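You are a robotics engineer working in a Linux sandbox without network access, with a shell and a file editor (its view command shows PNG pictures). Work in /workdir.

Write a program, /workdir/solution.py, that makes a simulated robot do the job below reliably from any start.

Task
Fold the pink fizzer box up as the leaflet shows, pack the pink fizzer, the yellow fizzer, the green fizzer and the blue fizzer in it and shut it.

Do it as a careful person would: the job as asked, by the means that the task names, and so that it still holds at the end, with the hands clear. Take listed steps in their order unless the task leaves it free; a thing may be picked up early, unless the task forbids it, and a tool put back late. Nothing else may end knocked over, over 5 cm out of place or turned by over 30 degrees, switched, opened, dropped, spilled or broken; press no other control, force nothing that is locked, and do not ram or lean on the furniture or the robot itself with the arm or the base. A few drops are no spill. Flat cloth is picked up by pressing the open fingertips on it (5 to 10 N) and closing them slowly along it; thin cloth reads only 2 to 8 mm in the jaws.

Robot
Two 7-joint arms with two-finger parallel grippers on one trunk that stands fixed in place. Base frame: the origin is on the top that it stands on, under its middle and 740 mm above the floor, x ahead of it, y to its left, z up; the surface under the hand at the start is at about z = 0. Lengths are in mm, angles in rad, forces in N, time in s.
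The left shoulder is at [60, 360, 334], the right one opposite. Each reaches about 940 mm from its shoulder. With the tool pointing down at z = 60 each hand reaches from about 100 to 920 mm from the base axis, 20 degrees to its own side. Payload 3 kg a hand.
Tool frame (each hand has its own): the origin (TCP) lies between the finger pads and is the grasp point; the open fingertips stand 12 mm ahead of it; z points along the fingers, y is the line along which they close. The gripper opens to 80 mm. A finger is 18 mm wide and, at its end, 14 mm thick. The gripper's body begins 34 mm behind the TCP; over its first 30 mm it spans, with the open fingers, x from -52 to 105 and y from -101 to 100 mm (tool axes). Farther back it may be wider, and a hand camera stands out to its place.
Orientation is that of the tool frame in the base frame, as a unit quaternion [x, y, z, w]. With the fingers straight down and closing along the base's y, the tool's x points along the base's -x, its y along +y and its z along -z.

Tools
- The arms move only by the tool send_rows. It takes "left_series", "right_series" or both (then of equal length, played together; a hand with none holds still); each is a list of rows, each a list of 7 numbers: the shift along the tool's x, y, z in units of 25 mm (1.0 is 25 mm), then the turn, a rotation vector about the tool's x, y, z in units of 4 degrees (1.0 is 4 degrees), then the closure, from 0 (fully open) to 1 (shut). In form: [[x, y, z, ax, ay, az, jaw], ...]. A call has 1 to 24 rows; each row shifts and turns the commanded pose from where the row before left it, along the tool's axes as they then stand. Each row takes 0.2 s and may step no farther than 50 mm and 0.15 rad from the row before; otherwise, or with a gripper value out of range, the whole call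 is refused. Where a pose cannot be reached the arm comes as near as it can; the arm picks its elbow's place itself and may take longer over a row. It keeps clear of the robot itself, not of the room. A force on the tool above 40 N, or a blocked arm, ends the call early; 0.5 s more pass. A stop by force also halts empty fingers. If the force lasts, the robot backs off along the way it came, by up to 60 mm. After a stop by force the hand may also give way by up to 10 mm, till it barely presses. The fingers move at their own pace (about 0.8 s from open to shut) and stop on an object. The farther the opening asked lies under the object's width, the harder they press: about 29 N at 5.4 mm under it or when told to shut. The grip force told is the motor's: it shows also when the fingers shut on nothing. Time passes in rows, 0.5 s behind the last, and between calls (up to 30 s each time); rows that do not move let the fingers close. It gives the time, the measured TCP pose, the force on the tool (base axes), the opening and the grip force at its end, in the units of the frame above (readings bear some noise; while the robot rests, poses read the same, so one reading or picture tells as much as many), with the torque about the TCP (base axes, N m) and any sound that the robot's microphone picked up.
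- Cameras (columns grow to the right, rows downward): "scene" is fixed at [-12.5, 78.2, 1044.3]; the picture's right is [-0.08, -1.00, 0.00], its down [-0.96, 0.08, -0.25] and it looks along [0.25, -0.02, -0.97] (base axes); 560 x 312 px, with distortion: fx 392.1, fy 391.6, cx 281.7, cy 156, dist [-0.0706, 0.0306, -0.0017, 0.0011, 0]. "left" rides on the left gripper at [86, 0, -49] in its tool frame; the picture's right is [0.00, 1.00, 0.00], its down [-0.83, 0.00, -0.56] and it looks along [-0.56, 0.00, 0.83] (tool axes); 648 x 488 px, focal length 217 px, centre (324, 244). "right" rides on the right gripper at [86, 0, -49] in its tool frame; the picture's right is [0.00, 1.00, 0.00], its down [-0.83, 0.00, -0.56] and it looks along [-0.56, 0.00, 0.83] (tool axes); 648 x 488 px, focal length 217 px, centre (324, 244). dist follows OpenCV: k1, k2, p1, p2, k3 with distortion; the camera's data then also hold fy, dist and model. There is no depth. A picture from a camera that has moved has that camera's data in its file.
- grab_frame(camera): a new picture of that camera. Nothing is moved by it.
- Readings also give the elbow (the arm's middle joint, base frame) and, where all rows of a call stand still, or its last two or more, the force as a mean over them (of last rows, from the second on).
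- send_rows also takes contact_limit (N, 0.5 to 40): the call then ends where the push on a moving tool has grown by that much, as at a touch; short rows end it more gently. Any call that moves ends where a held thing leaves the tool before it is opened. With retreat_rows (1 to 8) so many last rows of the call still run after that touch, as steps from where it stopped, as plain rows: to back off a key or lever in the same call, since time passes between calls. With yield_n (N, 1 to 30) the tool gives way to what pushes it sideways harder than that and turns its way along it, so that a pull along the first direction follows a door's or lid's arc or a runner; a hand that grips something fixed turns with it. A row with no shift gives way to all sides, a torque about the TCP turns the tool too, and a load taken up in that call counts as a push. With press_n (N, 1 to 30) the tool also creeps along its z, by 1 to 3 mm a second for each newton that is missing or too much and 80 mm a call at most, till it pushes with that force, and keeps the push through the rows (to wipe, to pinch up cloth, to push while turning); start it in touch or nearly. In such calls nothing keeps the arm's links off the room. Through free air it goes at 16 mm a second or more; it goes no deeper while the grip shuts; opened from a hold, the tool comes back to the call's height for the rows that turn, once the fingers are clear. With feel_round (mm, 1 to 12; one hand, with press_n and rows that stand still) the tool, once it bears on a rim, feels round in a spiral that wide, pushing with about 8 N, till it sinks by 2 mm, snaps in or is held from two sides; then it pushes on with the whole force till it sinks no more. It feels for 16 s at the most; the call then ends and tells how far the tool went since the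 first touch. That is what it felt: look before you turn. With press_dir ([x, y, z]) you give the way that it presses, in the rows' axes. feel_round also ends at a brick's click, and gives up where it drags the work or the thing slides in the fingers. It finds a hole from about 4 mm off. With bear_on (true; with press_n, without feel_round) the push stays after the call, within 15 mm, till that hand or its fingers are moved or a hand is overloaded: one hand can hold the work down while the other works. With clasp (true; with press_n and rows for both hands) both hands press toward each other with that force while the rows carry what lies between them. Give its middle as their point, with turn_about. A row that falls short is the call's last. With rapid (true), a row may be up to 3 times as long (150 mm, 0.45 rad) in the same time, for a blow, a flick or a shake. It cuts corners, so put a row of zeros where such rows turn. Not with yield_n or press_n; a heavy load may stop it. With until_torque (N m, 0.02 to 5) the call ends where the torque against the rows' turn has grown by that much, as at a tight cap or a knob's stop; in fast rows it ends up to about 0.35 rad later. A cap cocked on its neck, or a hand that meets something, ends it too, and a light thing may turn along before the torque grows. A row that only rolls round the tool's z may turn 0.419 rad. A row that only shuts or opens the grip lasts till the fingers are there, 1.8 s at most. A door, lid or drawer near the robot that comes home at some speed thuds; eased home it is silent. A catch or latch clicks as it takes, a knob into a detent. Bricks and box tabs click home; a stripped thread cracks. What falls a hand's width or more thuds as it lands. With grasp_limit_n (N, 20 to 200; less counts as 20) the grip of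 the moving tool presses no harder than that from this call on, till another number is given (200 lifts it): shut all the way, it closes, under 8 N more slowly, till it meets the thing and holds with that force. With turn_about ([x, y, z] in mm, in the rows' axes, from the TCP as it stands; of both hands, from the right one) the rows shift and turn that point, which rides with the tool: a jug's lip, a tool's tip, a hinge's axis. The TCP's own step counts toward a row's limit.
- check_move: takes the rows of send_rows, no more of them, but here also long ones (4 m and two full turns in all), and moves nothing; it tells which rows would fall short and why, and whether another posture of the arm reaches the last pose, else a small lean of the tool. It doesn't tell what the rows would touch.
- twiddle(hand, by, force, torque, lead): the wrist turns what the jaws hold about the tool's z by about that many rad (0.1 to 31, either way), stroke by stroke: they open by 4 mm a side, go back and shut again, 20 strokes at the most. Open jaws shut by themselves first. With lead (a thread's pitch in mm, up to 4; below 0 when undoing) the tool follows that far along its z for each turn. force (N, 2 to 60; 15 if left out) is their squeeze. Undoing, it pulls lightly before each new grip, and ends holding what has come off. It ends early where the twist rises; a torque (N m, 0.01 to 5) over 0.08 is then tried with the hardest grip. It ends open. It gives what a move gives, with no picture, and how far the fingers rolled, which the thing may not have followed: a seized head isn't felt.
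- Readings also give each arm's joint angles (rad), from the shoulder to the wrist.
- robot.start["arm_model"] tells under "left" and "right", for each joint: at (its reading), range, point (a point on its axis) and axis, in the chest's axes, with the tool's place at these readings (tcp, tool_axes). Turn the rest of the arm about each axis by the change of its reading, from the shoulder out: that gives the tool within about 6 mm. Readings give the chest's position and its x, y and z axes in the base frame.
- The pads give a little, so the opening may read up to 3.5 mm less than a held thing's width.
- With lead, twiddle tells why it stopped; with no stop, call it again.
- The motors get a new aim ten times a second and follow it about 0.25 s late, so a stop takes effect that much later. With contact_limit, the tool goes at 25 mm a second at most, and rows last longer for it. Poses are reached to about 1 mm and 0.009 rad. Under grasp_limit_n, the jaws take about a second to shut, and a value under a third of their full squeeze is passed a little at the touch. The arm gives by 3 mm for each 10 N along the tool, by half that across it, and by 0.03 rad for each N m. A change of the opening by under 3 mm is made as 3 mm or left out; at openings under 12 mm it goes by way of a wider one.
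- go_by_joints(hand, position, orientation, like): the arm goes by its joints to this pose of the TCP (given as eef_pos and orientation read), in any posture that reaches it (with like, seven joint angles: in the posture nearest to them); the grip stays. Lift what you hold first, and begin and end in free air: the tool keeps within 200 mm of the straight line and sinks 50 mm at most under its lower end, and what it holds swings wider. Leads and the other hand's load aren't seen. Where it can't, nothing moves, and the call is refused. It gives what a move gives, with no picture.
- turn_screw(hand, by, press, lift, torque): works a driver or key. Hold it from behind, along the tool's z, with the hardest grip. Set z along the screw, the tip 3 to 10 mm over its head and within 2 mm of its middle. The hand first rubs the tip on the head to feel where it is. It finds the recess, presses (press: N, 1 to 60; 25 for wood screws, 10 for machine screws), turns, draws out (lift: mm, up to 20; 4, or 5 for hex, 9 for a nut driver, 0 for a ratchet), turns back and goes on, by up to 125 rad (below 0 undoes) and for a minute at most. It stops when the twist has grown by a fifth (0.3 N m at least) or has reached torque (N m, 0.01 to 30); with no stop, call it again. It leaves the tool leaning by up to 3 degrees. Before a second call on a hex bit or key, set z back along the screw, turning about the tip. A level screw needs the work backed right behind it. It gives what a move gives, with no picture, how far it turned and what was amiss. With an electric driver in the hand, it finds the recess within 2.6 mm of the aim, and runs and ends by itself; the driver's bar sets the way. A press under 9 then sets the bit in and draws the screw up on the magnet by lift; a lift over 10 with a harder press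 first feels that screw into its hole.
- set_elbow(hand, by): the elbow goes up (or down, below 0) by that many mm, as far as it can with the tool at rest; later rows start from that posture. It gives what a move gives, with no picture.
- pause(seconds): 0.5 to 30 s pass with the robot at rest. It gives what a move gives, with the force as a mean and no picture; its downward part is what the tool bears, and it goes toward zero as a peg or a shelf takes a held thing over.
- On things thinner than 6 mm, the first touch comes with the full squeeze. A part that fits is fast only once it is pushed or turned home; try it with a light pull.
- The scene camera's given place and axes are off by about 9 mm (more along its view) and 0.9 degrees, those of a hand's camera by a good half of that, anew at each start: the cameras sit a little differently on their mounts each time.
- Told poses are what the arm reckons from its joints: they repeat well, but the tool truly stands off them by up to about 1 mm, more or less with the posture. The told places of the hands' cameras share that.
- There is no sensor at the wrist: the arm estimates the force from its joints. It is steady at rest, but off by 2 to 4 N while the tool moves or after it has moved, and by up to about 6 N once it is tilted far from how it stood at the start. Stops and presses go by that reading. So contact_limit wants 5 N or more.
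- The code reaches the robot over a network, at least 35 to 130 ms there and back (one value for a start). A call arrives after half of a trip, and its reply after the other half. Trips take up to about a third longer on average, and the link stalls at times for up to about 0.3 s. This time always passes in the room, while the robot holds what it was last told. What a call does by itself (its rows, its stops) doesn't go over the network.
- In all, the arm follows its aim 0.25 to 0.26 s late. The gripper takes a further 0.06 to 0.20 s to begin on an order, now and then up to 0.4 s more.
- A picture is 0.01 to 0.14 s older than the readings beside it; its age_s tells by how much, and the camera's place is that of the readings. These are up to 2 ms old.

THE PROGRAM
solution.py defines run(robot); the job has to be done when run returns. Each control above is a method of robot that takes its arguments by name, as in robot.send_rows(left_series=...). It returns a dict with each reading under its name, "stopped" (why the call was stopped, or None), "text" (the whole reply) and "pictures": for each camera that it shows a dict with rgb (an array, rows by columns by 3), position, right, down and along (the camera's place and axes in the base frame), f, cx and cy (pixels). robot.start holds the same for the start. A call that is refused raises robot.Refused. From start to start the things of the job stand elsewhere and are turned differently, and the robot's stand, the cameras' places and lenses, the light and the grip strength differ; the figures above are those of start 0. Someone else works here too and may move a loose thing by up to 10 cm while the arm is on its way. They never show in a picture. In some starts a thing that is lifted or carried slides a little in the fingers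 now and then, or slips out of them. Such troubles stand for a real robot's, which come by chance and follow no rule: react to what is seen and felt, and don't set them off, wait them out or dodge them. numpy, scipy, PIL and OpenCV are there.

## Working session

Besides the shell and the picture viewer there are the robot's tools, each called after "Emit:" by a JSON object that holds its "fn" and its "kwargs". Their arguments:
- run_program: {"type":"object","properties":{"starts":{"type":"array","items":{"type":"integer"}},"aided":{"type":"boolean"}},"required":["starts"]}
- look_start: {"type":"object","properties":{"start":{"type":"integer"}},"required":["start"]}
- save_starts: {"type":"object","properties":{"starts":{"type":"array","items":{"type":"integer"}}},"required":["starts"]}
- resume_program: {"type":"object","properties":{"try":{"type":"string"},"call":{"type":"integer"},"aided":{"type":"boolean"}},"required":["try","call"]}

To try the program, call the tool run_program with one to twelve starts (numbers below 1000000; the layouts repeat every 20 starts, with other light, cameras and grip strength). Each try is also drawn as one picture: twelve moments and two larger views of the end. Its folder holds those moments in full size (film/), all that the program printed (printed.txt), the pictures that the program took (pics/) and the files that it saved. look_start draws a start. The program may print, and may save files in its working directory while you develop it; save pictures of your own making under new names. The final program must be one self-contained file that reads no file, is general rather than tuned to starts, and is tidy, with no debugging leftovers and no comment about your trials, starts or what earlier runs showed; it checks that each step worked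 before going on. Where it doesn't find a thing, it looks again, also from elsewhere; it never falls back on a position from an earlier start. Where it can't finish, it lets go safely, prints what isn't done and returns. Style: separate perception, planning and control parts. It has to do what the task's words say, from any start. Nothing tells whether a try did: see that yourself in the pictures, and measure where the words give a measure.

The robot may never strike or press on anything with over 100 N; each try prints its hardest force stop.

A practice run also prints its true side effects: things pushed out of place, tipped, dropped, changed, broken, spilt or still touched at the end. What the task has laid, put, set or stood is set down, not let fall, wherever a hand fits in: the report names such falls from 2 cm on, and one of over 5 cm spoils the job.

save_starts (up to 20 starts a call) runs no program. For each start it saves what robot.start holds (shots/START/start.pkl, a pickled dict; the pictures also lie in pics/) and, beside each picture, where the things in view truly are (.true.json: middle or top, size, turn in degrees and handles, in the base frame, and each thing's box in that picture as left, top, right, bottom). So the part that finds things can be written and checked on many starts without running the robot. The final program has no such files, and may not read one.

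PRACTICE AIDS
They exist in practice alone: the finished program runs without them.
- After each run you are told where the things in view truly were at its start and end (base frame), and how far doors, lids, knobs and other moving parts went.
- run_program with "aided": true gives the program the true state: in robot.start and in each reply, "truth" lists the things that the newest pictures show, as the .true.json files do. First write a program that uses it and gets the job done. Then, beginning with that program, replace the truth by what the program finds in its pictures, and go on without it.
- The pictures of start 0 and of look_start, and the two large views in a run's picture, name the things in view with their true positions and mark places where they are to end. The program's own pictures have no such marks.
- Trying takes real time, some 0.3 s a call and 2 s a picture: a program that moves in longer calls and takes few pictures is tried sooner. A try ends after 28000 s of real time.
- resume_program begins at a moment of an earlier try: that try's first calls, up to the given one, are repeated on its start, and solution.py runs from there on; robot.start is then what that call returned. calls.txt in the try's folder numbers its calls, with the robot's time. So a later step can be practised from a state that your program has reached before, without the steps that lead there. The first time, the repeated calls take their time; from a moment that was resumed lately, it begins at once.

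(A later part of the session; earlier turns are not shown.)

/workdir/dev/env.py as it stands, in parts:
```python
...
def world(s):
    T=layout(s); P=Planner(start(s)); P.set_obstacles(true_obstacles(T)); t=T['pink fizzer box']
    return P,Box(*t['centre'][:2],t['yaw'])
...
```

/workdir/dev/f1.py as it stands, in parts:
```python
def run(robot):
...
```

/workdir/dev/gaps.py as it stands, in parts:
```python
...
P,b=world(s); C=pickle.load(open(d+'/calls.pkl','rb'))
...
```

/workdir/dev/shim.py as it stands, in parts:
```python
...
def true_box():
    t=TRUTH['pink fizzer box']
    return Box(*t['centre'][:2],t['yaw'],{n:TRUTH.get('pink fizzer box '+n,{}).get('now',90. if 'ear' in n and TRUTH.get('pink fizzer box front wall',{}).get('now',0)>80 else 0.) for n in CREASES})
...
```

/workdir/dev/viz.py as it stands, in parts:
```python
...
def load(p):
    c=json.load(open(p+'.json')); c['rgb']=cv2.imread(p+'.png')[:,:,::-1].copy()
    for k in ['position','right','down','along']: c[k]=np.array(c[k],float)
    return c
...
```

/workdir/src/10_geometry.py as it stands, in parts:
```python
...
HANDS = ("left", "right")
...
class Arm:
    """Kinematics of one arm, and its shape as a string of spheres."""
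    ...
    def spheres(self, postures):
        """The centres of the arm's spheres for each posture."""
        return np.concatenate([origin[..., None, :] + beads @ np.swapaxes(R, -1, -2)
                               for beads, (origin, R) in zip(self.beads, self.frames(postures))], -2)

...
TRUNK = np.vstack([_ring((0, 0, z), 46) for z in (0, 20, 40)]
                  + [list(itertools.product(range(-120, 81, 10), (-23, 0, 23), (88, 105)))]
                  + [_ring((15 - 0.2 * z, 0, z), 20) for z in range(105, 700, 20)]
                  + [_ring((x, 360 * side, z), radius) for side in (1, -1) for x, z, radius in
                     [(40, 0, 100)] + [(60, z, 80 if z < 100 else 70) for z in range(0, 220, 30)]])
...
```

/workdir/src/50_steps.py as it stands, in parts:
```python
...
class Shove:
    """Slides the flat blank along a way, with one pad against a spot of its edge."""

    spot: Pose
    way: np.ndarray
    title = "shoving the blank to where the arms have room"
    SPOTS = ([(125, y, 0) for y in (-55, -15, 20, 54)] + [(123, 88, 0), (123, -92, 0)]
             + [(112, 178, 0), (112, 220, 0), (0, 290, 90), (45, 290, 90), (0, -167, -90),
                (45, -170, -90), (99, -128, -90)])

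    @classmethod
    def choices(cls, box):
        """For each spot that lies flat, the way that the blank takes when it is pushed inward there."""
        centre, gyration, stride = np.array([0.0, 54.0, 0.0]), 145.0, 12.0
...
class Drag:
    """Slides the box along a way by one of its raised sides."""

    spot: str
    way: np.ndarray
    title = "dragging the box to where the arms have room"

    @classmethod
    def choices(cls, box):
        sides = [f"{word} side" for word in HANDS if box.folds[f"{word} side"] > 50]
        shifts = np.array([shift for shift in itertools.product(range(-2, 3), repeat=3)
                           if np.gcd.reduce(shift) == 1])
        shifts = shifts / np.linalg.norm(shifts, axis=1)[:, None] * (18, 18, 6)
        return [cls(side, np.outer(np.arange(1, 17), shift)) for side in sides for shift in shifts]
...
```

Emit:
{"fn": "run_program", "kwargs": {"starts": [3,4,5,6], "aided": true}}

```text
start 3: the program ran to its end; ended at 1076 s after 573 calls; force stops 0; side effects: none; picture: runs/103_start3/film.png
truly, at the start (base frame, mm): pink fizzer box middle [323.0, -66.0, 2.0], turned -164.0 degrees; pink fizzer middle [316.0, 192.0, 13.0], turned 63.0 degrees; pink fizzer box inside top [323.0, -68.0, 3.0], turned -164.0 degrees; yellow fizzer middle [350.0, 259.0, 13.0], turned 63.0 degrees; green fizzer middle [248.0, 226.0, 13.0], turned 63.0 degrees; blue fizzer middle [283.0, 294.0, 13.0], turned 63.0 degrees; pink fizzer box left side middle [422.0, -38.0, 2.0], turned to 0.0 degrees (shut 90.0, open 0.0); fizzer box leaflet middle [591.0, 219.0, 133.0], turned -86.0 degrees; pink fizzer box left back ear middle [448.0, -129.0, 2.0], turned to 0.0 degrees (shut 90.0, open 0.0); pink fizzer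 box left front ear middle [394.0, 56.0, 2.0], turned to -0.0 degrees (shut 90.0, open 0.0); pink fizzer box left lid wing middle [465.0, -222.0, 2.0], turned to 0.0 degrees (shut 90.0, open 0.0); pink fizzer box back wall middle [349.0, -158.0, 2.0], turned to -0.0 degrees (shut 90.0, open 0.0); pink fizzer box front wall middle [296.0, 25.0, 2.0], turned to -0.0 degrees (shut 90.0, open 0.0); pink fizzer box wall top middle [289.0, 49.0, 2.0], turned to -0.0 degrees (shut 90.0, open 0.0); fizzer tray middle [299.0, 243.0, 6.0], turned 63.0 degrees; pink fizzer box inner wall middle [282.0, 73.0, 2.0], turned to 0.0 degrees (shut 90.0, open 0.0)
truly, at the end (base frame, mm): pink fizzer box middle [327.0, -83.0, 2.0], turned -170.0 degrees; pink fizzer box inside top [327.0, -85.0, 3.0], turned -170.0 degrees; pink fizzer box back wall middle [340.0, -157.0, 23.0], turned to 87.2 degrees (shut 90.0, open 0.0); pink fizzer box wall top middle [314.0, -13.0, 45.0], turned to 85.3 degrees (shut 90.0, open 0.0); pink fizzer box lid middle [328.0, -90.0, 44.0], turned to 93.3 degrees (shut 90.0, open 0.0); pink fizzer box front wall middle [314.0, -10.0, 23.0], turned to 89.3 degrees (shut 90.0, open 0.0); pink fizzer box inner wall middle [315.0, -17.0, 24.0], turned to 93.8 degrees (shut 90.0, open 0.0); pink fizzer box left side middle [407.0, -69.0, 23.0], turned to 89.4 degrees (shut 90.0, open 0.0); pink fizzer box lid flap middle [316.0, -21.0, 26.0], turned to 86.2 degrees (shut 90.0, open 0.0); fizzer tray middle [299.0, 243.0, 6.0], turned 63.0 degrees; pink fizzer box right lid wing middle [253.0, -101.0, 28.0], turned to 93.6 degrees (shut 90.0, open 0.0); pink fizzer box right side middle [246.0, -98.0, 23.0], turned to 89.4 degrees (shut 90.0, open 0.0);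 fizzer box leaflet middle [591.0, 219.0, 133.0], turned -86.0 degrees; purple t-shirt middle [626.0, -372.0, 31.0], its own corners (two of the hem, then the upper outer ends) [[594.0, -383.0, 9.0], [620.0, -390.0, 1.0], [684.0, -458.0, 1.0], [599.0, -272.0, 2.0]], the middle of its top edge [670.0, -355.0, 2.0], 21% lying open
truly, parts that move: pink fizzer box left side turns from 90 (shut) to 0 (open) degrees: 0 at the start, 0 to 139.7 on the way, 89.4 at the end; pink fizzer box left back ear turns from 90 (shut) to 0 (open) degrees: 0 at the start, -7.6 to 152.3 on the way, 89.9 at the end; pink fizzer box left front ear turns from 90 (shut) to 0 (open) degrees: -0 at the start, -7.2 to 144.5 on the way, 89.5 at the end; pink fizzer box left lid wing turns from 90 (shut) to 0 (open) degrees: 0 at the start, 0 to 158 on the way, 94.2 at the end; pink fizzer box back wall turns from 90 (shut) to 0 (open) degrees: -0 at the start, -1.6 to 90.6 on the way, 87.2 at the end; pink fizzer box front wall turns from 90 (shut) to 0 (open) degrees: -0 at the start, -0.1 to 90.8 on the way, 89.3 at the end; pink fizzer box wall top turns from 90 (shut) to 0 (open) degrees: -0 at the start, -0 to 97.6 on the way, 85.3 at the end; pink fizzer box inner wall turns from 90 (shut) to 0 (open) degrees: 0 at the start, 0 to 108.4 on the way, 93.8 at the end

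start 4: the program ran to its end; ended at 1040 s after 568 calls; force stops 1, the hardest at 44 N; side effects: fizzer blue was dropped, not set down; blue fizzer was let fall 6 cm into its place; picture: runs/103_start4/film.png
truly, at the start (base frame, mm): pink fizzer box middle [332.0, -112.0, 2.0], turned 158.0 degrees; pink fizzer middle [304.0, 299.0, 13.0], turned -144.0 degrees; pink fizzer box inside top [331.0, -113.0, 3.0], turned 158.0 degrees; yellow fizzer middle [242.0, 255.0, 13.0], turned -144.0 degrees; green fizzer middle [348.0, 237.0, 13.0], turned -144.0 degrees; blue fizzer middle [286.0, 193.0, 13.0], turned -144.0 degrees; fizzer box leaflet middle [571.0, 227.0, 133.0], turned -84.0 degrees; fizzer tray middle [295.0, 246.0, 6.0], turned -144.0 degrees; pink fizzer box left front ear middle [464.0, -60.0, 2.0], turned to -0.0 degrees (shut 90.0, open 0.0); pink fizzer box inner wall middle [387.0, 23.0, 2.0], turned to 0.0 degrees (shut 90.0, open 0.0); pink fizzer box wall top middle [378.0, 0.0, 2.0], turned to -0.0 degrees (shut 90.0, open 0.0); pink fizzer box front wall middle [368.0, -23.0, 2.0], turned to -0.0 degrees (shut 90.0, open 0.0); pink fizzer box left side middle [427.0, -151.0, 2.0], turned to 0.0 degrees (shut 90.0, open 0.0); pink fizzer box right front ear middle [274.0, 18.0, 2.0], turned to -0.0 degrees (shut 90.0, open 0.0); pink fizzer box left back ear middle [391.0, -239.0, 2.0], turned to 0.0 degrees (shut 90.0, open 0.0); pink fizzer box right side middle [236.0, -73.0, 2.0], turned to 0.0 degrees (shut 90.0, open 0.0)
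truly, at the end (base frame, mm): pink fizzer box middle [383.0, -184.0, 2.0], turned 167.0 degrees; pink fizzer middle [362.0, -218.0, 12.0], turned -94.0 degrees; pink fizzer box inside top [382.0, -186.0, 3.0], turned 167.0 degrees; yellow fizzer middle [358.0, -156.0, 12.0], turned -90.0 degrees; green fizzer middle [417.0, -171.0, 12.0], turned 75.0 degrees; blue fizzer middle [408.0, -219.0, 12.0], turned 81.0 degrees; pink fizzer box wall top middle [399.0, -115.0, 45.0], turned to 83.0 degrees (shut 90.0, open 0.0); pink fizzer box left back ear middle [422.0, -266.0, 23.0], turned to 88.4 degrees (shut 90.0, open 0.0); pink fizzer box left side middle [462.0, -202.0, 23.0], turned to 89.8 degrees (shut 90.0, open 0.0); pink fizzer box right back ear middle [310.0, -244.0, 22.0], turned to 80.5 degrees (shut 90.0, open 0.0); pink fizzer box inner wall middle [398.0, -118.0, 24.0], turned to 96.0 degrees (shut 90.0, open 0.0); pink fizzer box front wall middle [399.0, -111.0, 23.0], turned to 89.4 degrees (shut 90.0, open 0.0); pink fizzer box right side middle [304.0, -166.0, 23.0], turned to 91.2 degrees (shut 90.0, open 0.0); pink fizzer box back wall middle [361.0, -277.0, 5.0], turned to 8.7 degrees (shut 90.0, open 0.0); pink fizzer box left lid wing middle [416.0, -379.0, 41.0], turned to 91.6 degrees (shut 90.0, open 0.0); pink fizzer box lid middle [341.0, -363.0, 25.0], turned to 5.5 degrees (shut 90.0, open 0.0)
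truly, parts that move: pink fizzer box left front ear turns from 90 (shut) to 0 (open) degrees: -0 at the start, -0.1 to 144 on the way, 89.5 at the end; pink fizzer box inner wall turns from 90 (shut) to 0 (open) degrees: 0 at the start, 0 to 104.7 on the way, 96 at the end; pink fizzer box wall top turns from 90 (shut) to 0 (open) degrees: -0 at the start, -0 to 98.2 on the way, 83 at the end; pink fizzer box front wall turns from 90 (shut) to 0 (open) degrees: -0 at the start, -0.1 to 90.7 on the way, 89.4 at the end; pink fizzer box left side turns from 90 (shut) to 0 (open) degrees: 0 at the start, -0.1 to 134.1 on the way, 89.8 at the end; pink fizzer box right front ear turns from 90 (shut) to 0 (open) degrees: -0 at the start, -11.8 to 144.3 on the way, 89.6 at the end; pink fizzer box left back ear turns from 90 (shut) to 0 (open) degrees: 0 at the start, 0 to 149.5 on the way, 88.4 at the end; pink fizzer box right side turns from 90 (shut) to 0 (open) degrees: 0 at the start, 0 to 141.8 on the way, 91.2 at the end

start 5: the program ran to its end; ended at 351 s after 185 calls; force stops 0; side effects: none; picture: runs/103_start5/film.png
truly, at the start (base frame, mm): pink fizzer box middle [275.0, -85.0, 2.0], turned -117.0 degrees; pink fizzer middle [184.0, 283.0, 13.0], turned -51.0 degrees; pink fizzer box inside top [277.0, -86.0, 3.0], turned -117.0 degrees; yellow fizzer middle [233.0, 225.0, 13.0], turned -51.0 degrees; green fizzer middle [243.0, 332.0, 13.0], turned -51.0 degrees; blue fizzer middle [291.0, 273.0, 13.0], turned -51.0 degrees; fizzer box leaflet middle [570.0, 179.0, 133.0], turned -92.0 degrees; pink fizzer box left back ear middle [407.0, -36.0, 2.0], turned to 0.0 degrees (shut 90.0, open 0.0); pink fizzer box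 left lid wing middle [486.0, -87.0, 2.0], turned to 0.0 degrees (shut 90.0, open 0.0); pink fizzer box left side middle [322.0, 7.0, 2.0], turned to 0.0 degrees (shut 90.0, open 0.0); pink fizzer box back wall middle [361.0, -128.0, 2.0], turned to -0.0 degrees (shut 90.0, open 0.0); pink fizzer box lid middle [441.0, -169.0, 2.0], turned to 0.0 degrees (shut 90.0, open 0.0); pink fizzer box left front ear middle [235.0, 51.0, 2.0], turned to -0.0 degrees (shut 90.0, open 0.0); pink fizzer box lid flap middle [518.0, -208.0, 2.0], turned to 0.0 degrees (shut 90.0, open 0.0); pink fizzer box front wall middle [190.0, -41.0, 2.0], turned to -0.0 degrees (shut 90.0, open 0.0); pink fizzer box right lid wing middle [401.0, -253.0, 2.0], turned to 0.0 degrees (shut 90.0, open 0.0)
truly, at the end (base frame, mm): pink fizzer box middle [224.0, -184.0, 2.0], turned -134.0 degrees; pink fizzer middle [184.0, 283.0, 13.0], turned -51.0 degrees; pink fizzer box inside top [225.0, -185.0, 3.0], turned -134.0 degrees; yellow fizzer middle [233.0, 225.0, 13.0], turned -51.0 degrees; green fizzer middle [243.0, 332.0, 13.0], turned -51.0 degrees; blue fizzer middle [291.0, 273.0, 13.0], turned -51.0 degrees; pink fizzer box left lid wing middle [424.0, -249.0, 2.0], turned to 0.0 degrees (shut 90.0, open 0.0); pink fizzer box left back ear middle [363.0, -176.0, 2.0], turned to 0.0 degrees (shut 90.0, open 0.0); pink fizzer box lid middle [357.0, -314.0, 2.0], turned to 0.0 degrees (shut 90.0, open 0.0); fizzer box leaflet middle [570.0, 179.0, 133.0], turned -92.0 degrees; pink fizzer box back wall middle [292.0, -250.0, 2.0], turned to -0.0 degrees (shut 90.0, open 0.0); pink fizzer box left side middle [296.0, -110.0, 2.0], turned to -0.0 degrees (shut 90.0, open 0.0); pink fizzer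 box lid flap middle [418.0, -374.0, 2.0], turned to 0.0 degrees (shut 90.0, open 0.0); fizzer tray middle [238.0, 278.0, 6.0], turned -51.0 degrees; pink fizzer box right lid wing middle [294.0, -382.0, 2.0], turned to 0.0 degrees (shut 90.0, open 0.0); pink fizzer box right back ear middle [220.0, -324.0, 2.0], turned to 0.0 degrees (shut 90.0, open 0.0)
truly, parts that move: pink fizzer box left back ear turns from 90 (shut) to 0 (open) degrees: 0 at the start, 0 to 0 on the way, 0 at the end; pink fizzer box left lid wing turns from 90 (shut) to 0 (open) degrees: 0 at the start, 0 to 0 on the way, 0 at the end; pink fizzer box left side turns from 90 (shut) to 0 (open) degrees: 0 at the start, -0.1 to 0 on the way, -0 at the end; pink fizzer box back wall turns from 90 (shut) to 0 (open) degrees: -0 at the start, -0 to -0 on the way, -0 at the end; pink fizzer box lid turns from 90 (shut) to 0 (open) degrees: 0 at the start, 0 to 0 on the way, 0 at the end; pink fizzer box left front ear turns from 90 (shut) to 0 (open) degrees: -0 at the start, -0 to -0 on the way, -0 at the end; pink fizzer box lid flap turns from 90 (shut) to 0 (open) degrees: 0 at the start, 0 to 0 on the way, 0 at the end; pink fizzer box front wall turns from 90 (shut) to 0 (open) degrees: -0 at the start, -0 to -0 on the way, 0 at the end

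start 6: the program ran to its end; ended at 942 s after 515 calls; force stops 0; side effects: none; picture: runs/103_start6/film.png
truly, at the start (base frame, mm): pink fizzer box middle [234.0, -74.0, 2.0], turned 157.0 degrees; pink fizzer middle [323.0, 290.0, 13.0], turned 141.0 degrees; pink fizzer box inside top [233.0, -76.0, 3.0], turned 157.0 degrees; yellow fizzer middle [264.0, 338.0, 13.0], turned 141.0 degrees; green fizzer middle [275.0, 231.0, 13.0], turned 141.0 degrees; blue fizzer middle [216.0, 278.0, 13.0], turned 141.0 degrees; fizzer box leaflet middle [547.0, 188.0, 133.0], turned -81.0 degrees; fizzer tray middle [269.0, 284.0, 6.0], turned 141.0 degrees; pink fizzer box left front ear middle [366.0, -24.0, 2.0], turned to -0.0 degrees (shut 90.0, open 0.0); pink fizzer box inner wall middle [290.0, 60.0, 2.0], turned to 0.0 degrees (shut 90.0, open 0.0); pink fizzer box wall top middle [280.0, 37.0, 2.0], turned to -0.0 degrees (shut 90.0, open 0.0); pink fizzer box left side middle [329.0, -114.0, 2.0], turned to 0.0 degrees (shut 90.0, open 0.0); pink fizzer box front wall middle [271.0, 14.0, 2.0], turned to -0.0 degrees (shut 90.0, open 0.0)
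truly, at the end (base frame, mm): pink fizzer box middle [321.0, -116.0, 2.0], turned -178.0 degrees; pink fizzer middle [291.0, -146.0, 12.0], turned -164.0 degrees; pink fizzer box inside top [321.0, -118.0, 3.0], turned -178.0 degrees; yellow fizzer middle [353.0, -144.0, 12.0], turned 2.0 degrees; green fizzer middle [291.0, -95.0, 12.0], turned -163.0 degrees; blue fizzer middle [350.0, -94.0, 12.0], turned 179.0 degrees; pink fizzer box lid flap middle [327.0, -306.0, 150.0], turned to 62.3 degrees (shut 90.0, open 0.0); pink fizzer box left lid wing middle [403.0, -255.0, 94.0], turned to 89.3 degrees (shut 90.0, open 0.0); pink fizzer box lid middle [326.0, -268.0, 82.0], turned to 9.6 degrees (shut 90.0, open 0.0); pink fizzer box right lid wing middle [249.0, -260.0, 94.0], turned to 90.9 degrees (shut 90.0, open 0.0); pink fizzer box left back ear middle [380.0, -186.0, 23.0], turned to 87.8 degrees (shut 90.0, open 0.0); pink fizzer box back wall middle [324.0, -207.0, 15.0], turned to 39.9 degrees (shut 90.0, open 0.0); pink fizzer box left side middle [402.0, -113.0, 23.0], turned to 90.0 degrees (shut 90.0, open 0.0); fizzer box leaflet middle [551.0, 189.0, 133.0], turned -80.0 degrees; pink fizzer box right back ear middle [266.0, -189.0, 23.0], turned to 88.9 degrees (shut 90.0, open 0.0); pink fizzer box wall top middle [319.0, -45.0, 45.0], turned to 84.5 degrees (shut 90.0, open 0.0)
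truly, parts that move: pink fizzer box left front ear turns from 90 (shut) to 0 (open) degrees: -0 at the start, -1.4 to 144.2 on the way, 89.5 at the end; pink fizzer box inner wall turns from 90 (shut) to 0 (open) degrees: 0 at the start, 0 to 109.9 on the way, 94.5 at the end; pink fizzer box wall top turns from 90 (shut) to 0 (open) degrees: -0 at the start, -0.1 to 97.9 on the way, 84.5 at the end; pink fizzer box left side turns from 90 (shut) to 0 (open) degrees: 0 at the start, 0 to 135.5 on the way, 90 at the end; pink fizzer box front wall turns from 90 (shut) to 0 (open) degrees: -0 at the start, -0 to 90.7 on the way, 89.3 at the end; pink fizzer box left back ear turns from 90 (shut) to 0 (open) degrees: 0 at the start, -1.5 to 148.6 on the way, 87.8 at the end; pink fizzer box left lid wing turns from 90 (shut) to 0 (open) degrees: 0 at the start, 0 to 150.4 on the way, 89.3 at the end; pink fizzer box back wall turns from 90 (shut) to 0 (open) degrees: -0 at the start, -1.6 to 80.8 on the way, 39.9 at the end
```

```bash
cd /workdir; n=$(ls -d runs/* | tail -1 | cut -c6-8); for d in runs/${n}_*; do echo "#### $d"; grep -E "^==|^look|TROUBLE|HALT|Error|fizzers" $d/log.txt | cut -c1-130 | sed -e 's/the blank to where the arms have room//; s/the box to where the arms have room//' | awk '/^==/{printf "\n%s",$0; next}{printf " |%s",$0}' | sed -e 's/ t=[0-9]*//; s/ the / /g'; done
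```

```text
#### runs/103_start3
 |look n=17 box=323,-66,2/-164/0
== folding left side up 0.0s  |look n=44 Ls=22 box=320,-70,2/-165/0
== shoving  1.8s [ 9.4 -0.4 -4.7] |look n=58
== shoving  1.8s [  1.7 120.9 -14.8] |look n=72
== folding right side up 0.0s  |look n=101 Rs=78 Ls=21 box=329,-192,2/176/0
== folding left side up 0.1s  |look n=119 Rs=78 Ls=83 LFe=-1 LBe=-1 box=330,-193,2/176/0
== turning right front ear in 0.0s  |look n=136 Rs=72 RFe=85
== turning right back ear in 0.1s  |look n=154 RBe=92
== turning left front ear in 0.1s  |look n=171 Ls=77 LFe=85
== turning left back ear in 0.1s  |look n=189 LBe=90
== raising front wall 0.0s  |look n=210 fw=31 wt=1 iw=1 Ls=83 LFe=85
== rolling front wall over 0.1s  |   HALT n=225 stopped in row 2 (left hand): held thing left tool; commanded pose is now  |look n=250 fw=89 RFe=90
== dragging  0.8s [   0. -180.    0.] |look n=266
== folding left lid wing up 0.1s  |look n=292 Lw=20 box=332,-12,2/178/0
== folding right lid wing up 0.0s  |look n=321 Rw=81 Lw=20 box=340,-9,2/177/0
== folding left lid wing up 0.1s  |look n=340 Lw=94 box=341,-10,2/177/0
== folding right lid wing up 0.1s  |   HALT n=356 refused: it found no way there; nothing moved |look n=362 Rw=94 box=343,-9,2/177/0
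== dragging  0.7s [-29.4  58.8   9.8] |look n=377
== folding lid flap up 0.0s  |look n=403 fl=62 box=370,-69,2/-173/0
== dragging  0.9s [48. 48. -8.] |look n=419
== raising back wall 0.0s  |look n=441 bw=42 lid=6
== dragging  0.9s [  0.  -38.2  12.7] |look n=456 bw=40 Lw=94 box=328,-85,2/-170/0 |   fizzers p[ -36 -275   13]/0 y[ -81 -335   13]/0 g[  25 -320   13]/0 b[ -21 -381   13]/0
== packing pink fizzer 0.1s  |look n=475 box=328,-85,2/-170/0 |   fizzers p[29 28 12]/0 y[ -81 -335   13]/0 g[  25 -320   13]/0 b[ -21 -381   13]/0
== packing yellow fizzer 0.0s  |look n=495 box=328,-85,2/-170/0 |   fizzers p[29 28 12]/0 y[-30  29  12]/0 g[  25 -320   13]/0 b[ -21 -381   13]/0
== packing green fizzer 0.0s  |   TROUBLE green fizzer is no longer where it was |look n=505 |   fizzers p[29 28 12]/0 y[-30  29  12]/0 g[ -25 -293   13]/0 b[ -21 -381   13]/0
== packing green fizzer 0.0s  |look n=524 box=328,-85,2/-170/0 |   fizzers p[29 28 12]/0 y[-30  29  12]/0 g[ 30 -22  12]/0 b[ -21 -381   13]/0
== packing blue fizzer 0.1s  |look n=544 box=328,-85,2/-170/0 |   fizzers p[29 28 12]/0 y[-30  29  12]/0 g[ 30 -22  12]/0 b[-30 -21  12]/0
== shutting lid 0.0s  |look n=573 RBe=90 |   fizzers p[30 29 12]/0 y[-31  29  12]/0 g[ 29 -23  12]/0 b[-30 -22  12]/0#### runs/103_start4
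 |look n=17 box=332,-112,2/158/0
== folding right side up 0.1s  |look n=43 Rs=22 box=335,-116,2/159/0
== shoving  1.8s [-18.8  -1.5   9.4] |look n=57
== folding left side up 0.1s  |look n=85 Rs=21 Ls=79 box=346,-120,2/169/0
== folding right side up 0.1s  |look n=103 Rs=84 RFe=-1 RBe=-1 box=346,-120,2/169/0
== turning right front ear in 0.0s  |look n=120 Rs=78 RFe=84
== turning left back ear in 0.2s  |look n=138 Ls=74 LBe=89
== dragging  0.7s [18. 36. 12.] |look n=154 Ls=79
== turning right back ear in 0.1s  |look n=172 RBe=90
== turning left front ear in 0.1s  |look n=189 Ls=73 LFe=85
== raising front wall 0.0s  |look n=210 fw=31 wt=1 iw=1 Ls=79 LFe=85 box=321,-151,2/-179/0
== dragging  1.0s [-29.4  58.8  -9.8] |look n=226 Ls=79 box=352,-209,2/171/0
== rolling front wall over 0.0s  |look n=264
== dragging  0.7s [  88.5 -177.1    0. ] |look n=280
== folding right lid wing up 0.1s  |look n=306 Rw=13 box=297,-22,2/170/0
== folding right lid wing up 0.1s  |look n=323 Rw=20 box=300,-22,2/170/0
== dragging  0.8s [-24. -24.   4.] |look n=339
== folding left lid wing up 0.0s  |look n=368 Lw=92 box=316,4,2/176/0
== folding right lid wing up 0.1s  |look n=389 Rw=84 Lw=92 box=322,4,2/175/0
== folding right lid wing up 0.1s  |look n=409 Rw=94 box=324,5,2/176/0
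== dragging  0.5s [-36.7  73.5  12.2] |look n=424
== folding lid flap up 0.0s  |look n=450 fl=65 box=357,-71,2/-172/0
== dragging  0.7s [22.  44.1 -7.3] |look n=466
== raising back wall 0.0s  |look n=488 bw=41 lid=8 box=341,-119,2/-179/0
== packing pink fizzer 0.1s  |   HALT n=504 out of reach |   HALT n=506 out of reach |look n=510 bw=8 Rs=91 RBe=80 box=383,-184,2/167/0 |   fizzers p[10 36 12]/0 y[ 236 -396   13]/0 g[ 129 -403   13]/0 b[ 179 -346   13]/0
== packing yellow fizzer 0.0s  |look n=530 box=383,-184,2/167/0 |   fizzers p[10 36 12]/0 y[ 30 -21  12]/0 g[ 128 -410   13]/0 b[ 179 -354   13]/0
== packing green fizzer 0.1s  |look n=550 box=383,-184,2/167/0 |   fizzers p[10 36 12]/0 y[ 30 -21  12]/0 g[-30 -20  12]/0 b[ 187 -353   13]/0
== packing blue fizzer 0.0s  |   HALT n=561 stopped in row 6 (right hand): force on tool passed its limit at 44 N (the reading |   TROUBLE stopped in row 6 (right hand): force on tool passed  |look n=568 |   fizzers p[13 38 12]/0 y[ 31 -22  12]/0 g[-30 -20  12]/0 b[-32  28  12]/0#### runs/103_start5
 |look n=17 box=275,-85,2/-117/0
== shoving  2.6s [113.4 -11.5 -11.6] |look n=31
== shoving  2.4s [-3.5 16.5 -4.4] |look n=45
== shoving  2.1s [-87.   20.2 -26.1] |   HALT n=49 out of reach |   TROUBLE out of reach |look n=55
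== shoving  1.7s [-87.   20.2 -26.1] |   HALT n=59 out of reach |   TROUBLE out of reach |look n=65
== shoving  1.5s [-87.   20.2 -26.1] |   HALT n=69 out of reach |   TROUBLE out of reach |look n=75
== shoving  1.6s [-87.   20.2 -26.1] |   HALT n=79 out of reach |   TROUBLE out of reach |look n=85
== shoving  2.1s [-87.   20.2 -26.1] |   HALT n=89 out of reach |   TROUBLE out of reach |look n=95
== shoving  2.2s [-87.   20.2 -26.1] |   HALT n=99 out of reach |   TROUBLE out of reach |look n=105
== shoving  1.9s [-87.   20.2 -26.1] |   HALT n=109 out of reach |   TROUBLE out of reach |look n=115
== shoving  2.0s [-87.   20.2 -26.1] |   HALT n=119 out of reach |   TROUBLE out of reach |look n=125
== shoving  1.9s [-87.   20.2 -26.1] |   HALT n=129 out of reach |   TROUBLE out of reach |look n=135
== shoving  2.0s [-87.   20.2 -26.1] |   HALT n=139 out of reach |   TROUBLE out of reach |look n=145
== shoving  1.5s [-87.   20.2 -26.1] |   HALT n=149 out of reach |   TROUBLE out of reach |look n=155
== shoving  2.2s [-87.   20.2 -26.1] |   HALT n=159 out of reach |   TROUBLE out of reach |look n=165
== shoving  1.8s [-87.   20.2 -26.1] |   HALT n=169 out of reach |   TROUBLE out of reach |look n=175
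== shoving  2.2s [-87.   20.2 -26.1] |   HALT n=179 out of reach |   TROUBLE out of reach |look n=185#### runs/103_start6
 |look n=17 box=234,-74,2/157/0
== shoving  2.2s [-113.4  -11.5   11.6] |look n=31
== folding right side up 0.1s  |look n=57 Rs=24 box=345,-107,2/172/0
== folding left side up 0.0s  |look n=85 Ls=80 box=338,-109,2/171/0
== folding right side up 0.1s  |look n=104 Rs=84 RFe=-1 RBe=-1 box=338,-109,2/171/0
== turning right front ear in 0.1s  |look n=121 Rs=78 RFe=84
== turning left back ear in 0.3s  |look n=139 Ls=75 LBe=88
== dragging  0.8s [ 0.  38.2 12.7] |look n=155 Ls=80
== turning right back ear in 0.0s  |look n=173 RBe=89
== turning left front ear in 0.0s  |look n=190 Ls=74 LFe=85
== raising front wall 0.1s  |look n=211 fw=30 wt=1 iw=1 Ls=80 LFe=85
== dragging  0.7s [  0.   64.4 -10.7] |look n=227 Ls=80
== rolling front wall over 0.1s  |   HALT n=242 stopped in row 2 (left hand): held thing left tool; commanded pose is now  |look n=266 fw=89 box=337,-213,2/173/0
== dragging  0.8s [   0. -198.    0.] |look n=282
== folding left lid wing up 0.1s  |look n=307 Lw=21 box=355,-14,2/174/0
== folding right lid wing up 0.0s  |look n=336 Rw=91 Lw=20 box=364,-12,2/173/0
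== folding left lid wing up 0.1s  |look n=356 Rw=91 Lw=89 box=364,-12,2/173/0
== dragging  0.7s [ 0.  50.9 17. ] |look n=372
== folding lid flap up 0.0s  |look n=398 fl=62 box=359,-61,2/-170/0
== dragging  0.7s [48. 48. -8.] |look n=414
== raising back wall 0.0s  |look n=436 bw=40 lid=10
== packing pink fizzer 0.1s  |look n=456 box=321,-116,2/-178/0 |   fizzers p[31 29 12]/0 y[  41 -456   13]/0 g[  34 -348   13]/0 b[  91 -398   13]/0
== packing yellow fizzer 0.1s  |look n=476 box=321,-116,2/-178/0 |   fizzers p[31 29 12]/0 y[-31  29  12]/0 g[  34 -348   13]/0 b[  91 -398   13]/0
== packing green fizzer 0.1s  |look n=495 box=321,-116,2/-178/0 |   fizzers p[31 29 12]/0 y[-31  29  12]/0 g[ 29 -22  12]/0 b[  90 -406   13]/0
== packing blue fizzer 0.1s  |look n=515 box=321,-116,2/-178/0 |   fizzers p[31 29 12]/0 y[-31  29  12]/0 g[ 29 -22  12]/0 b[-30 -21  12]/0
```

```bash
cd /workdir && tail -8 runs/103_start6/log.txt | cut -c1-200; echo; grep -n -A14 "packing the pink" runs/103_start4/log.txt | cut -c1-200; tail -22 runs/103_start4/log.txt | cut -c1-200; echo; sed -n 8,30p runs/103_start5/log.txt | cut -c1-200
```

```text
look t=942 n=515 box=321,-116,2/-178/0
   fizzers p[31 29 12]/0 y[-31  29  12]/0 g[ 29 -22  12]/0 b[-30 -21  12]/0
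    t=time.time(); step=job.next_move(steps); n-=step in steps; m-=1
                        ~~~~~~~~~~~~~^^^^^^^
  File "solution.py", line 1425, in next_move
    raise Trouble("no place was found where the arms have room")
<run_path>.Trouble: no place was found where the arms have room


151:== packing the pink fizzer 0.1s 
152-   cast ra
153-   gap 65 l m0.67 room inf r m0.61 room 66
154-  down r[304.2 298.4   9.1] w58 F[0 0 0]
155-  gripped r[304.2 298.5   9.1] w43 F[0 0 0]
156-  over r[ 312.  -148.2   32.4] w43 F[ 0 -1 -1]
157-  set r[ 312.1 -147.6    8. ] w43 F[ 0 -3  4] box=341,-119,1/-179/0
158-   HALT n=504 out of reach
159-   ! right hand: row 2 (row 2: the arm would meet the robot's body; short by 27.0 mm and 0.0 rad)
160-   HALT n=506 out of reach
161-   ! right hand: row 1 (row 1: the arm would meet the robot's body; short by 28.0 mm and 0.0 rad)
162-look t=934 n=510 bw=8 Rs=91 RBe=80 box=383,-184,2/167/0
163-   fizzers p[10 36 12]/0 y[ 236 -396   13]/0 g[ 129 -403   13]/0 b[ 179 -346   13]/0
164-== packing the yellow fizzer 0.0s 
165-   cast ra
  down r[350.4 243.9  10.6] w58 F[ 1 -1  3]
  gripped r[350.9 244.1  10.8] w43 F[ 0 -1  2]
  over r[ 417.3 -170.1   32.3] w43 F[ 0  0 -1]
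  set r[ 417.1 -169.6    9.5] w43 F[-1 -1  6] box=383,-184,1/167/0
look t=1009 n=550 box=383,-184,2/167/0
   fizzers p[10 36 12]/0 y[ 30 -21  12]/0 g[-30 -20  12]/0 b[ 187 -353   13]/0
== packing the blue fizzer 0.0s 
   cast ra
   gap 91 l m0.40 room inf r m1.02 room 65
  down r[280.8 201.7  10.9] w58 F[-2 -1  4]
  gripped r[280.9 201.7  11. ] w43 F[1 0 4]
  over r[ 405.5 -218.6   32.7] w43 F[0 0 0]
   HALT n=561 stopped in row 6 (right hand): the force on the tool passed its limit at 44 N (the reading
   TROUBLE stopped in row 6 (right hand): the force on the tool passed 
look t=1040 n=568
   fizzers p[13 38 12]/0 y[ 31 -22  12]/0 g[-30 -20  12]/0 b[-32  28  12]/0
    t=time.time(); step=job.next_move(steps); n-=step in steps; m-=1
                        ~~~~~~~~~~~~~^^^^^^^
  File "solution.py", line 1425, in next_move
    raise Trouble("no place was found where the arms have room")
<run_path>.Trouble: no place was found where the arms have room


   gap 47 l m0.44 room inf r m0.54 room 44
  shoved r[49.2 91.7  3.7] w80 F[1 0 0] box=211,-175,2/-130/0
look t=44 n=31
   slide 0 9 to [ 318.9 -205.9 -178. ] in 2 tested 1
   slide 15 1 to [ 309.  -132.3 -162.9] in 2 tested 6
== shoving the blank to where the arms have room 2.4s [-3.5 16.5 -4.4]
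   cast lc
   gap 121 l m0.36 room 45 r m0.42 room inf
  shoved l[-109.1  -63.5    3.4] w80 F[0 1 2] box=224,-184,2/-134/0
look t=65 n=45
   slide 0 10 to [ 325.2 -188.2 -175.5] in 2 tested 3
== shoving the blank to where the arms have room 2.1s [-87.   20.2 -26.1]
   HALT n=49 out of reach
   ! left hand: row 7 (row 7: the arm would meet the robot's body; short by 14.0 mm and 0.0 rad)
   TROUBLE out of reach
look t=86 n=55
   slide 0 10 to [ 325.2 -188.2 -175.5] in 2 tested 3
== shoving the blank to where the arms have room 1.7s [-87.   20.2 -26.1]
   HALT n=59 out of reach
   ! left hand: row 7 (row 7: the arm would meet the robot's body; short by 14.0 mm and 0.0 rad)
   TROUBLE out of reach
look t=106 n=65
   slide 0 10 to [ 325.2 -188.2 -175.5] in 2 tested 3
```

View /workdir/runs/103_start3/film.png

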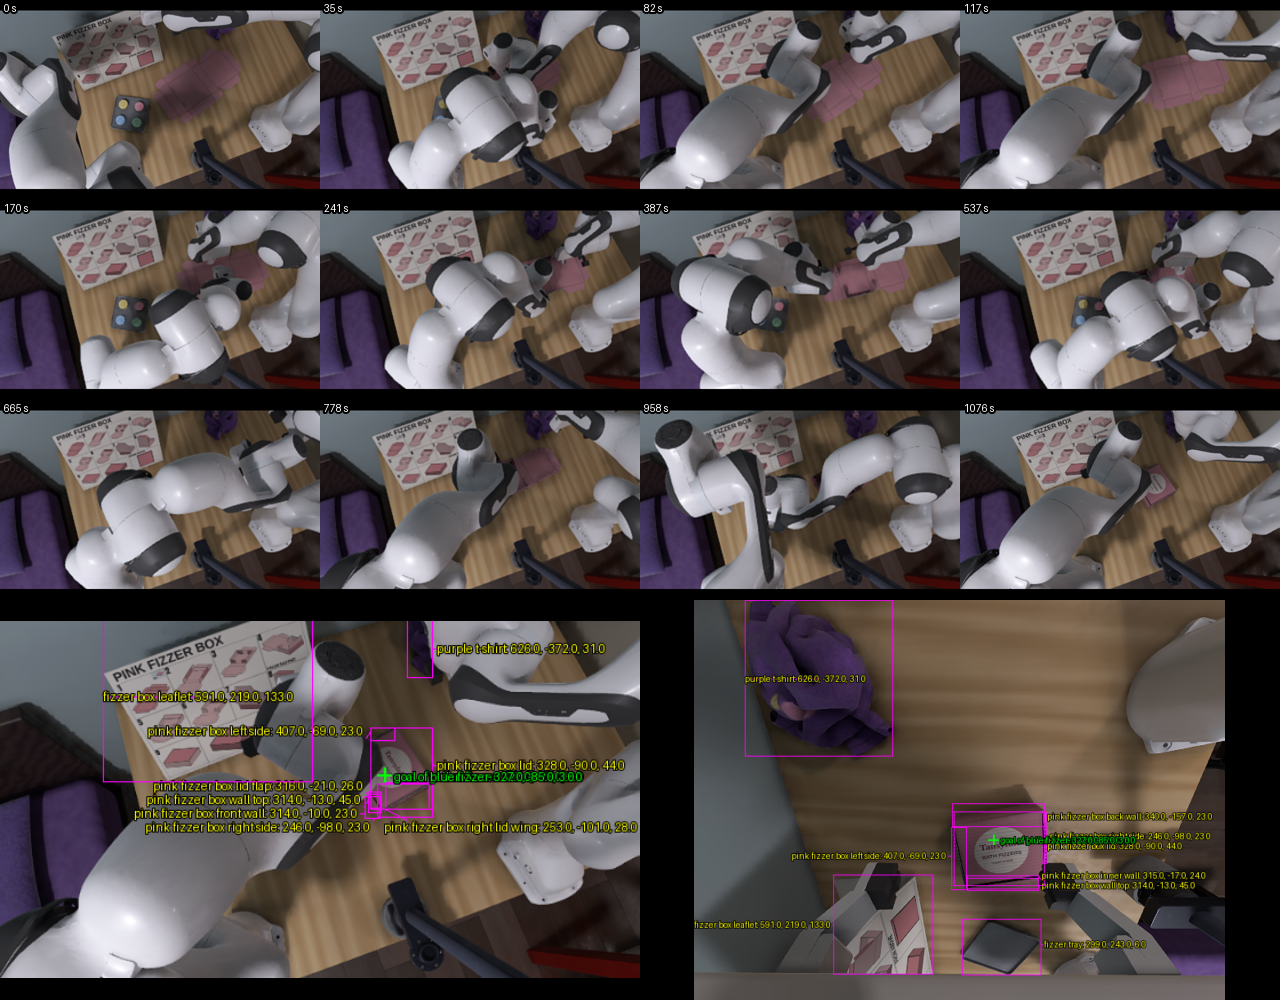

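```bash
cd /workdir && cat dev/gaps.py; cat > dev/t.py <<'E'
from env import *
def show(run,s,idx):
    C=pickle.load(open(f'runs/{run}/calls.pkl','rb')); P,b=world(s)
    for i in idx:
        k,kw,q,p=C[i]; S={h:P.arms[h].spheres(q[h]) for h in HANDS}
        D=np.linalg.norm(S['left'][:,None]-S['right'],axis=2)-Arm.RADII[:,None]-Arm.RADII; a=np.unravel_index(D.argmin(),D.shape)
        T=cKDTree(TRUNK); tr={h:T.query(S[h])[0]-Arm.RADII for h in HANDS}
        print(i,k,[x[0] for x in kw if 'series' in x] or kw.get('hand'),'gap %.0f'%D.min(),int(a[0]),int(a[1]),*['%s %s q%s trunk %.0f(%d)'%(h[0],p[h][0].round(),np.array2string(q[h],precision=2),tr[h].min(),tr[h].argmin()) for h in HANDS])
    return C
import sys
def find(run,n):
    L=[l.split() for l in open(f'runs/{run}/calls.txt')]; return sum('grab' not in ' '.join(l) for l in L if l[0].isdigit() and 0<int(l[0])<=n)-1
i=find('103_start4',504); show('103_start4',4,range(i-3,i+5))
i=find('103_start5',49); show('103_start5',5,range(i-2,i+2))
E
python3 dev/t.py
```

```text
exec(open('dev/env.py').read())
d=glob.glob('runs/%s*'%sys.argv[1])[0]; s=int(d.split('start')[1])%20
P,b=world(s); C=pickle.load(open(d+'/calls.pkl','rb'))
np.set_printoptions(precision=2)
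for i in range(int(sys.argv[2]),min(len(C),int(sys.argv[3]))):
    k,kw,q,p=C[i]; S={h:P.arms[h].spheres(q[h]) for h in HANDS}
    G=np.linalg.norm(S['left'][:,None]-S['right'],axis=2)-Arm.RADII[:,None]-Arm.RADII
    print(i,k,'gap %.0f'%G.min(),*np.unravel_index(G.argmin(),G.shape),*[(p[h][0].round().astype(int).tolist(),q[h].round(2).tolist()) for h in HANDS])
406 rows ['r'] gap 381 2 25 l [340. 640. 413.] q[-0.31 -0.56 -0.39  2.37 -0.21  1.31 -2.17] trunk 58(0) r [ 312. -148.   20.] q[-0.79  0.81  1.09  2.72 -1.62  0.7  -2.31] trunk 58(0)
407 rows ['r'] gap 380 2 25 l [340. 640. 413.] q[-0.31 -0.56 -0.39  2.37 -0.21  1.31 -2.17] trunk 58(0) r [ 312. -148.   20.] q[-0.79  0.81  1.09  2.72 -1.61  0.7  -2.31] trunk 58(0)
408 rows ['r'] gap 360 2 25 l [340. 640. 413.] q[-0.31 -0.56 -0.39  2.37 -0.21  1.31 -2.17] trunk 58(0) r [ 312. -148.   82.] q[-1.04  0.7   1.41  2.81 -1.34  0.71 -2.48] trunk 59(0)
409 rows ['l', 'r'] gap 352 2 25 l [340. 640. 413.] q[-0.31 -0.56 -0.39  2.37 -0.21  1.31 -2.17] trunk 58(0) r [ 312. -148.  112.] q[-1.2   1.59  1.51  2.81 -1.63  1.56 -2.45] trunk 58(0)
410 rows ['l'] gap 352 2 25 l [340. 639. 411.] q[-0.32 -0.56 -0.39  2.38 -0.21  1.3  -2.16] trunk 58(0) r [ 312. -148.  112.] q[-1.2   1.58  1.51  2.81 -1.63  1.56 -2.45] trunk 58(0)
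411 rows ['r'] gap 352 2 25 l [340. 639. 412.] q[-0.32 -0.56 -0.39  2.38 -0.21  1.3  -2.16] trunk 58(0) r [ 312. -148.  112.] q[-1.2   1.58  1.51  2.81 -1.63  1.56 -2.45] trunk 58(0)
412 other left gap 152 23 21 l [349. 126. 261.] q[ 0.71 -0.34  0.05  2.6  -0.2   1.07 -0.7 ] trunk 58(0) r [ 312. -148.  112.] q[-1.2   1.58  1.51  2.81 -1.63  1.56 -2.45] trunk 58(0)
413 other right gap 129 21 18 l [350. 126. 262.] q[ 0.71 -0.34  0.05  2.6  -0.2   1.07 -0.7 ] trunk 58(0) r [ 400. -217.  261.] q[ 0.45 -0.38  0.04  2.64 -0.25  1.02 -0.93] trunk 58(0)
32 other left gap 10 33 2 l [ 184. -161.  250.] q[ 1.62  0.08 -0.27  2.2  -0.04  0.9  -2.54] trunk 58(0) r [ 330. -330.  412.] q[ 0.1  -0.94  0.01  2.64  0.01  1.45 -1.47] trunk 58(0)
33 other right gap 26 22 18 l [ 184. -161.  250.] q[ 1.61  0.08 -0.27  2.2  -0.04  0.9  -2.54] trunk 58(0) r [ 400. -217.  261.] q[ 1.67 -0.83 -1.08  2.58 -0.89  1.41 -0.4 ] trunk 58(0)
34 rows ['l'] gap 55 22 0 l [ 113. -181.  122.] q[ 1.7   0.34 -0.21  2.22  0.05  0.62 -2.45] trunk 27(26) r [ 400. -217.  261.] q[ 1.67 -0.83 -1.08  2.58 -0.89  1.41 -0.41] trunk 58(0)
35 rows ['l', 'r'] gap 55 22 0 l [ 113. -181.  122.] q[ 1.7   0.34 -0.21  2.22  0.05  0.62 -2.45] trunk 27(26) r [ 400. -217.  261.] q[ 1.67 -0.83 -1.08  2.58 -0.89  1.41 -0.41] trunk 58(0)
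```

```bash
cd /workdir && cat >> dev/env.py <<'E'
def calls(run): return pickle.load(open(glob.glob(f'runs/{run}/calls.pkl')[0],'rb'))
def find(run,n):
    L=[l.split() for l in open(f'runs/{run}/calls.txt')]; return sum('grab' not in ' '.join(l) for l in L if l[0].isdigit() and 0<int(l[0])<=n)-1
def show(run,n,a=-2,b=2):
    C=calls(run); P,_=world(int(run.split('start')[1])%20); i0=find(run,n)
    for i in range(i0+a,min(len(C),i0+b)):
        k,kw,q,p=C[i]; S={h:P.arms[h].spheres(q[h]) for h in HANDS}
        D=np.linalg.norm(S['left'][:,None]-S['right'],axis=2)-Arm.RADII[:,None]-Arm.RADII; a=np.unravel_index(D.argmin(),D.shape)
        T=cKDTree(TRUNK); tr={h:(T.query(S[h])[0]-Arm.RADII)[3:] for h in HANDS}
        print(i-i0,k,''.join(x[0] for x in kw if 'series' in x) or kw.get('hand'),'gap %.0f'%D.min(),int(a[0]),int(a[1]),*['%s %s q%s tr%.0f(%d)'%(h[0],p[h][0].round().astype(int),np.array2string(q[h],precision=2),tr[h].min(),tr[h].argmin()+3) for h in HANDS])
def shots(run):
    f=open(f'runs/{run}/shots.pkl','rb'); out=[]
    while True:
        try: out.append(pickle.load(f))
        except EOFError: return out
def boxof(T):
    TRUTH.clear(); TRUTH.update(T); return true_box()
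E
sed -i "s/open('dev\/shim.py').read().replace(\"open('log.txt','w')\",\"sys.stdout\")/open('dev\/shim.py').read().replace(\"open('log.txt','w')\",\"sys.stdout\").replace(\"'shots.pkl'\",\"os.devnull\").replace(\"'looks.pkl'\",\"os.devnull\")/" dev/env.py
cat > dev/t.py <<'E'
from env import *
S=shots('103_start6'); P,b=world(6); print(P.arms['left'].limits.round(2).tolist())
last=None
for s in S:
    c=s['truth'].get('fizzer box leaflet',{}).get('centre')
    if c!=last: print(s['tag'],s['reading']['time_s'],c,s['truth']['fizzer box leaflet']['yaw']); last=c
C=calls('103_start6')
L=[l.split() for l in open('runs/103_start6/calls.txt')]; L=[l for l in L if l[0].isdigit() and int(l[0])>0 and 'grab' not in ' '.join(l)]
for i in range(1,len(C)):
    for h in HANDS:
        sp=P.arms[h].spheres(np.linspace(C[i-1][2][h],C[i][2][h],12)); d=P.obstacles.query(sp)[0]-Arm.RADII
        if d.min()<14 and abs(C[i-1][2][h]-C[i][2][h]).max()>.05: a=np.unravel_index(d.argmin(),d.shape); print(L[i][:3],h,'%.0f'%d.min(),*a,sp[a].round())
E
python3 dev/t.py
```

```text
[[-2.86, 2.86], [-1.73, 1.73], [-2.86, 2.86], [0.1, 3.04], [-2.86, 2.86], [-0.58, 3.12], [-3.65, 2.08]]
survey 5.5 [547.0, 188.0, 133.0] -81.0
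look 98.7 [551.0, 189.0, 133.0] -80.0
['91', '168.7', 's'] right 9 11 26 [484. -59.  81.]
['92', '171.6', 's'] right 9 0 26 [484. -59.  81.]
['97', '192.0', 's'] right 10 11 26 [484. -60.  82.]
['98', '193.2', 's'] right 10 0 26 [484. -60.  82.]
['401', '739.2', 's'] right 10 11 32 [514. -59. 150.]
['403', '740.7', 's'] right -2 10 32 [520. -58.  94.]
['406', '744.3', 's'] right -0 0 32 [515. -60.  88.]
['444', '817.5', 's'] right 5 0 47 [324. 243.  31.]
['462', '849.0', 's'] right 4 11 46 [310. 338.  31.]
['464', '856.0', 's'] right 5 0 46 [311. 338.  31.]
['482', '883.0', 's'] right 6 11 46 [275. 278.  33.]
['484', '890.1', 's'] right -1 1 46 [283. 252.  34.]
['503', '924.0', 's'] right 1 0 47 [229. 242.  31.]
```

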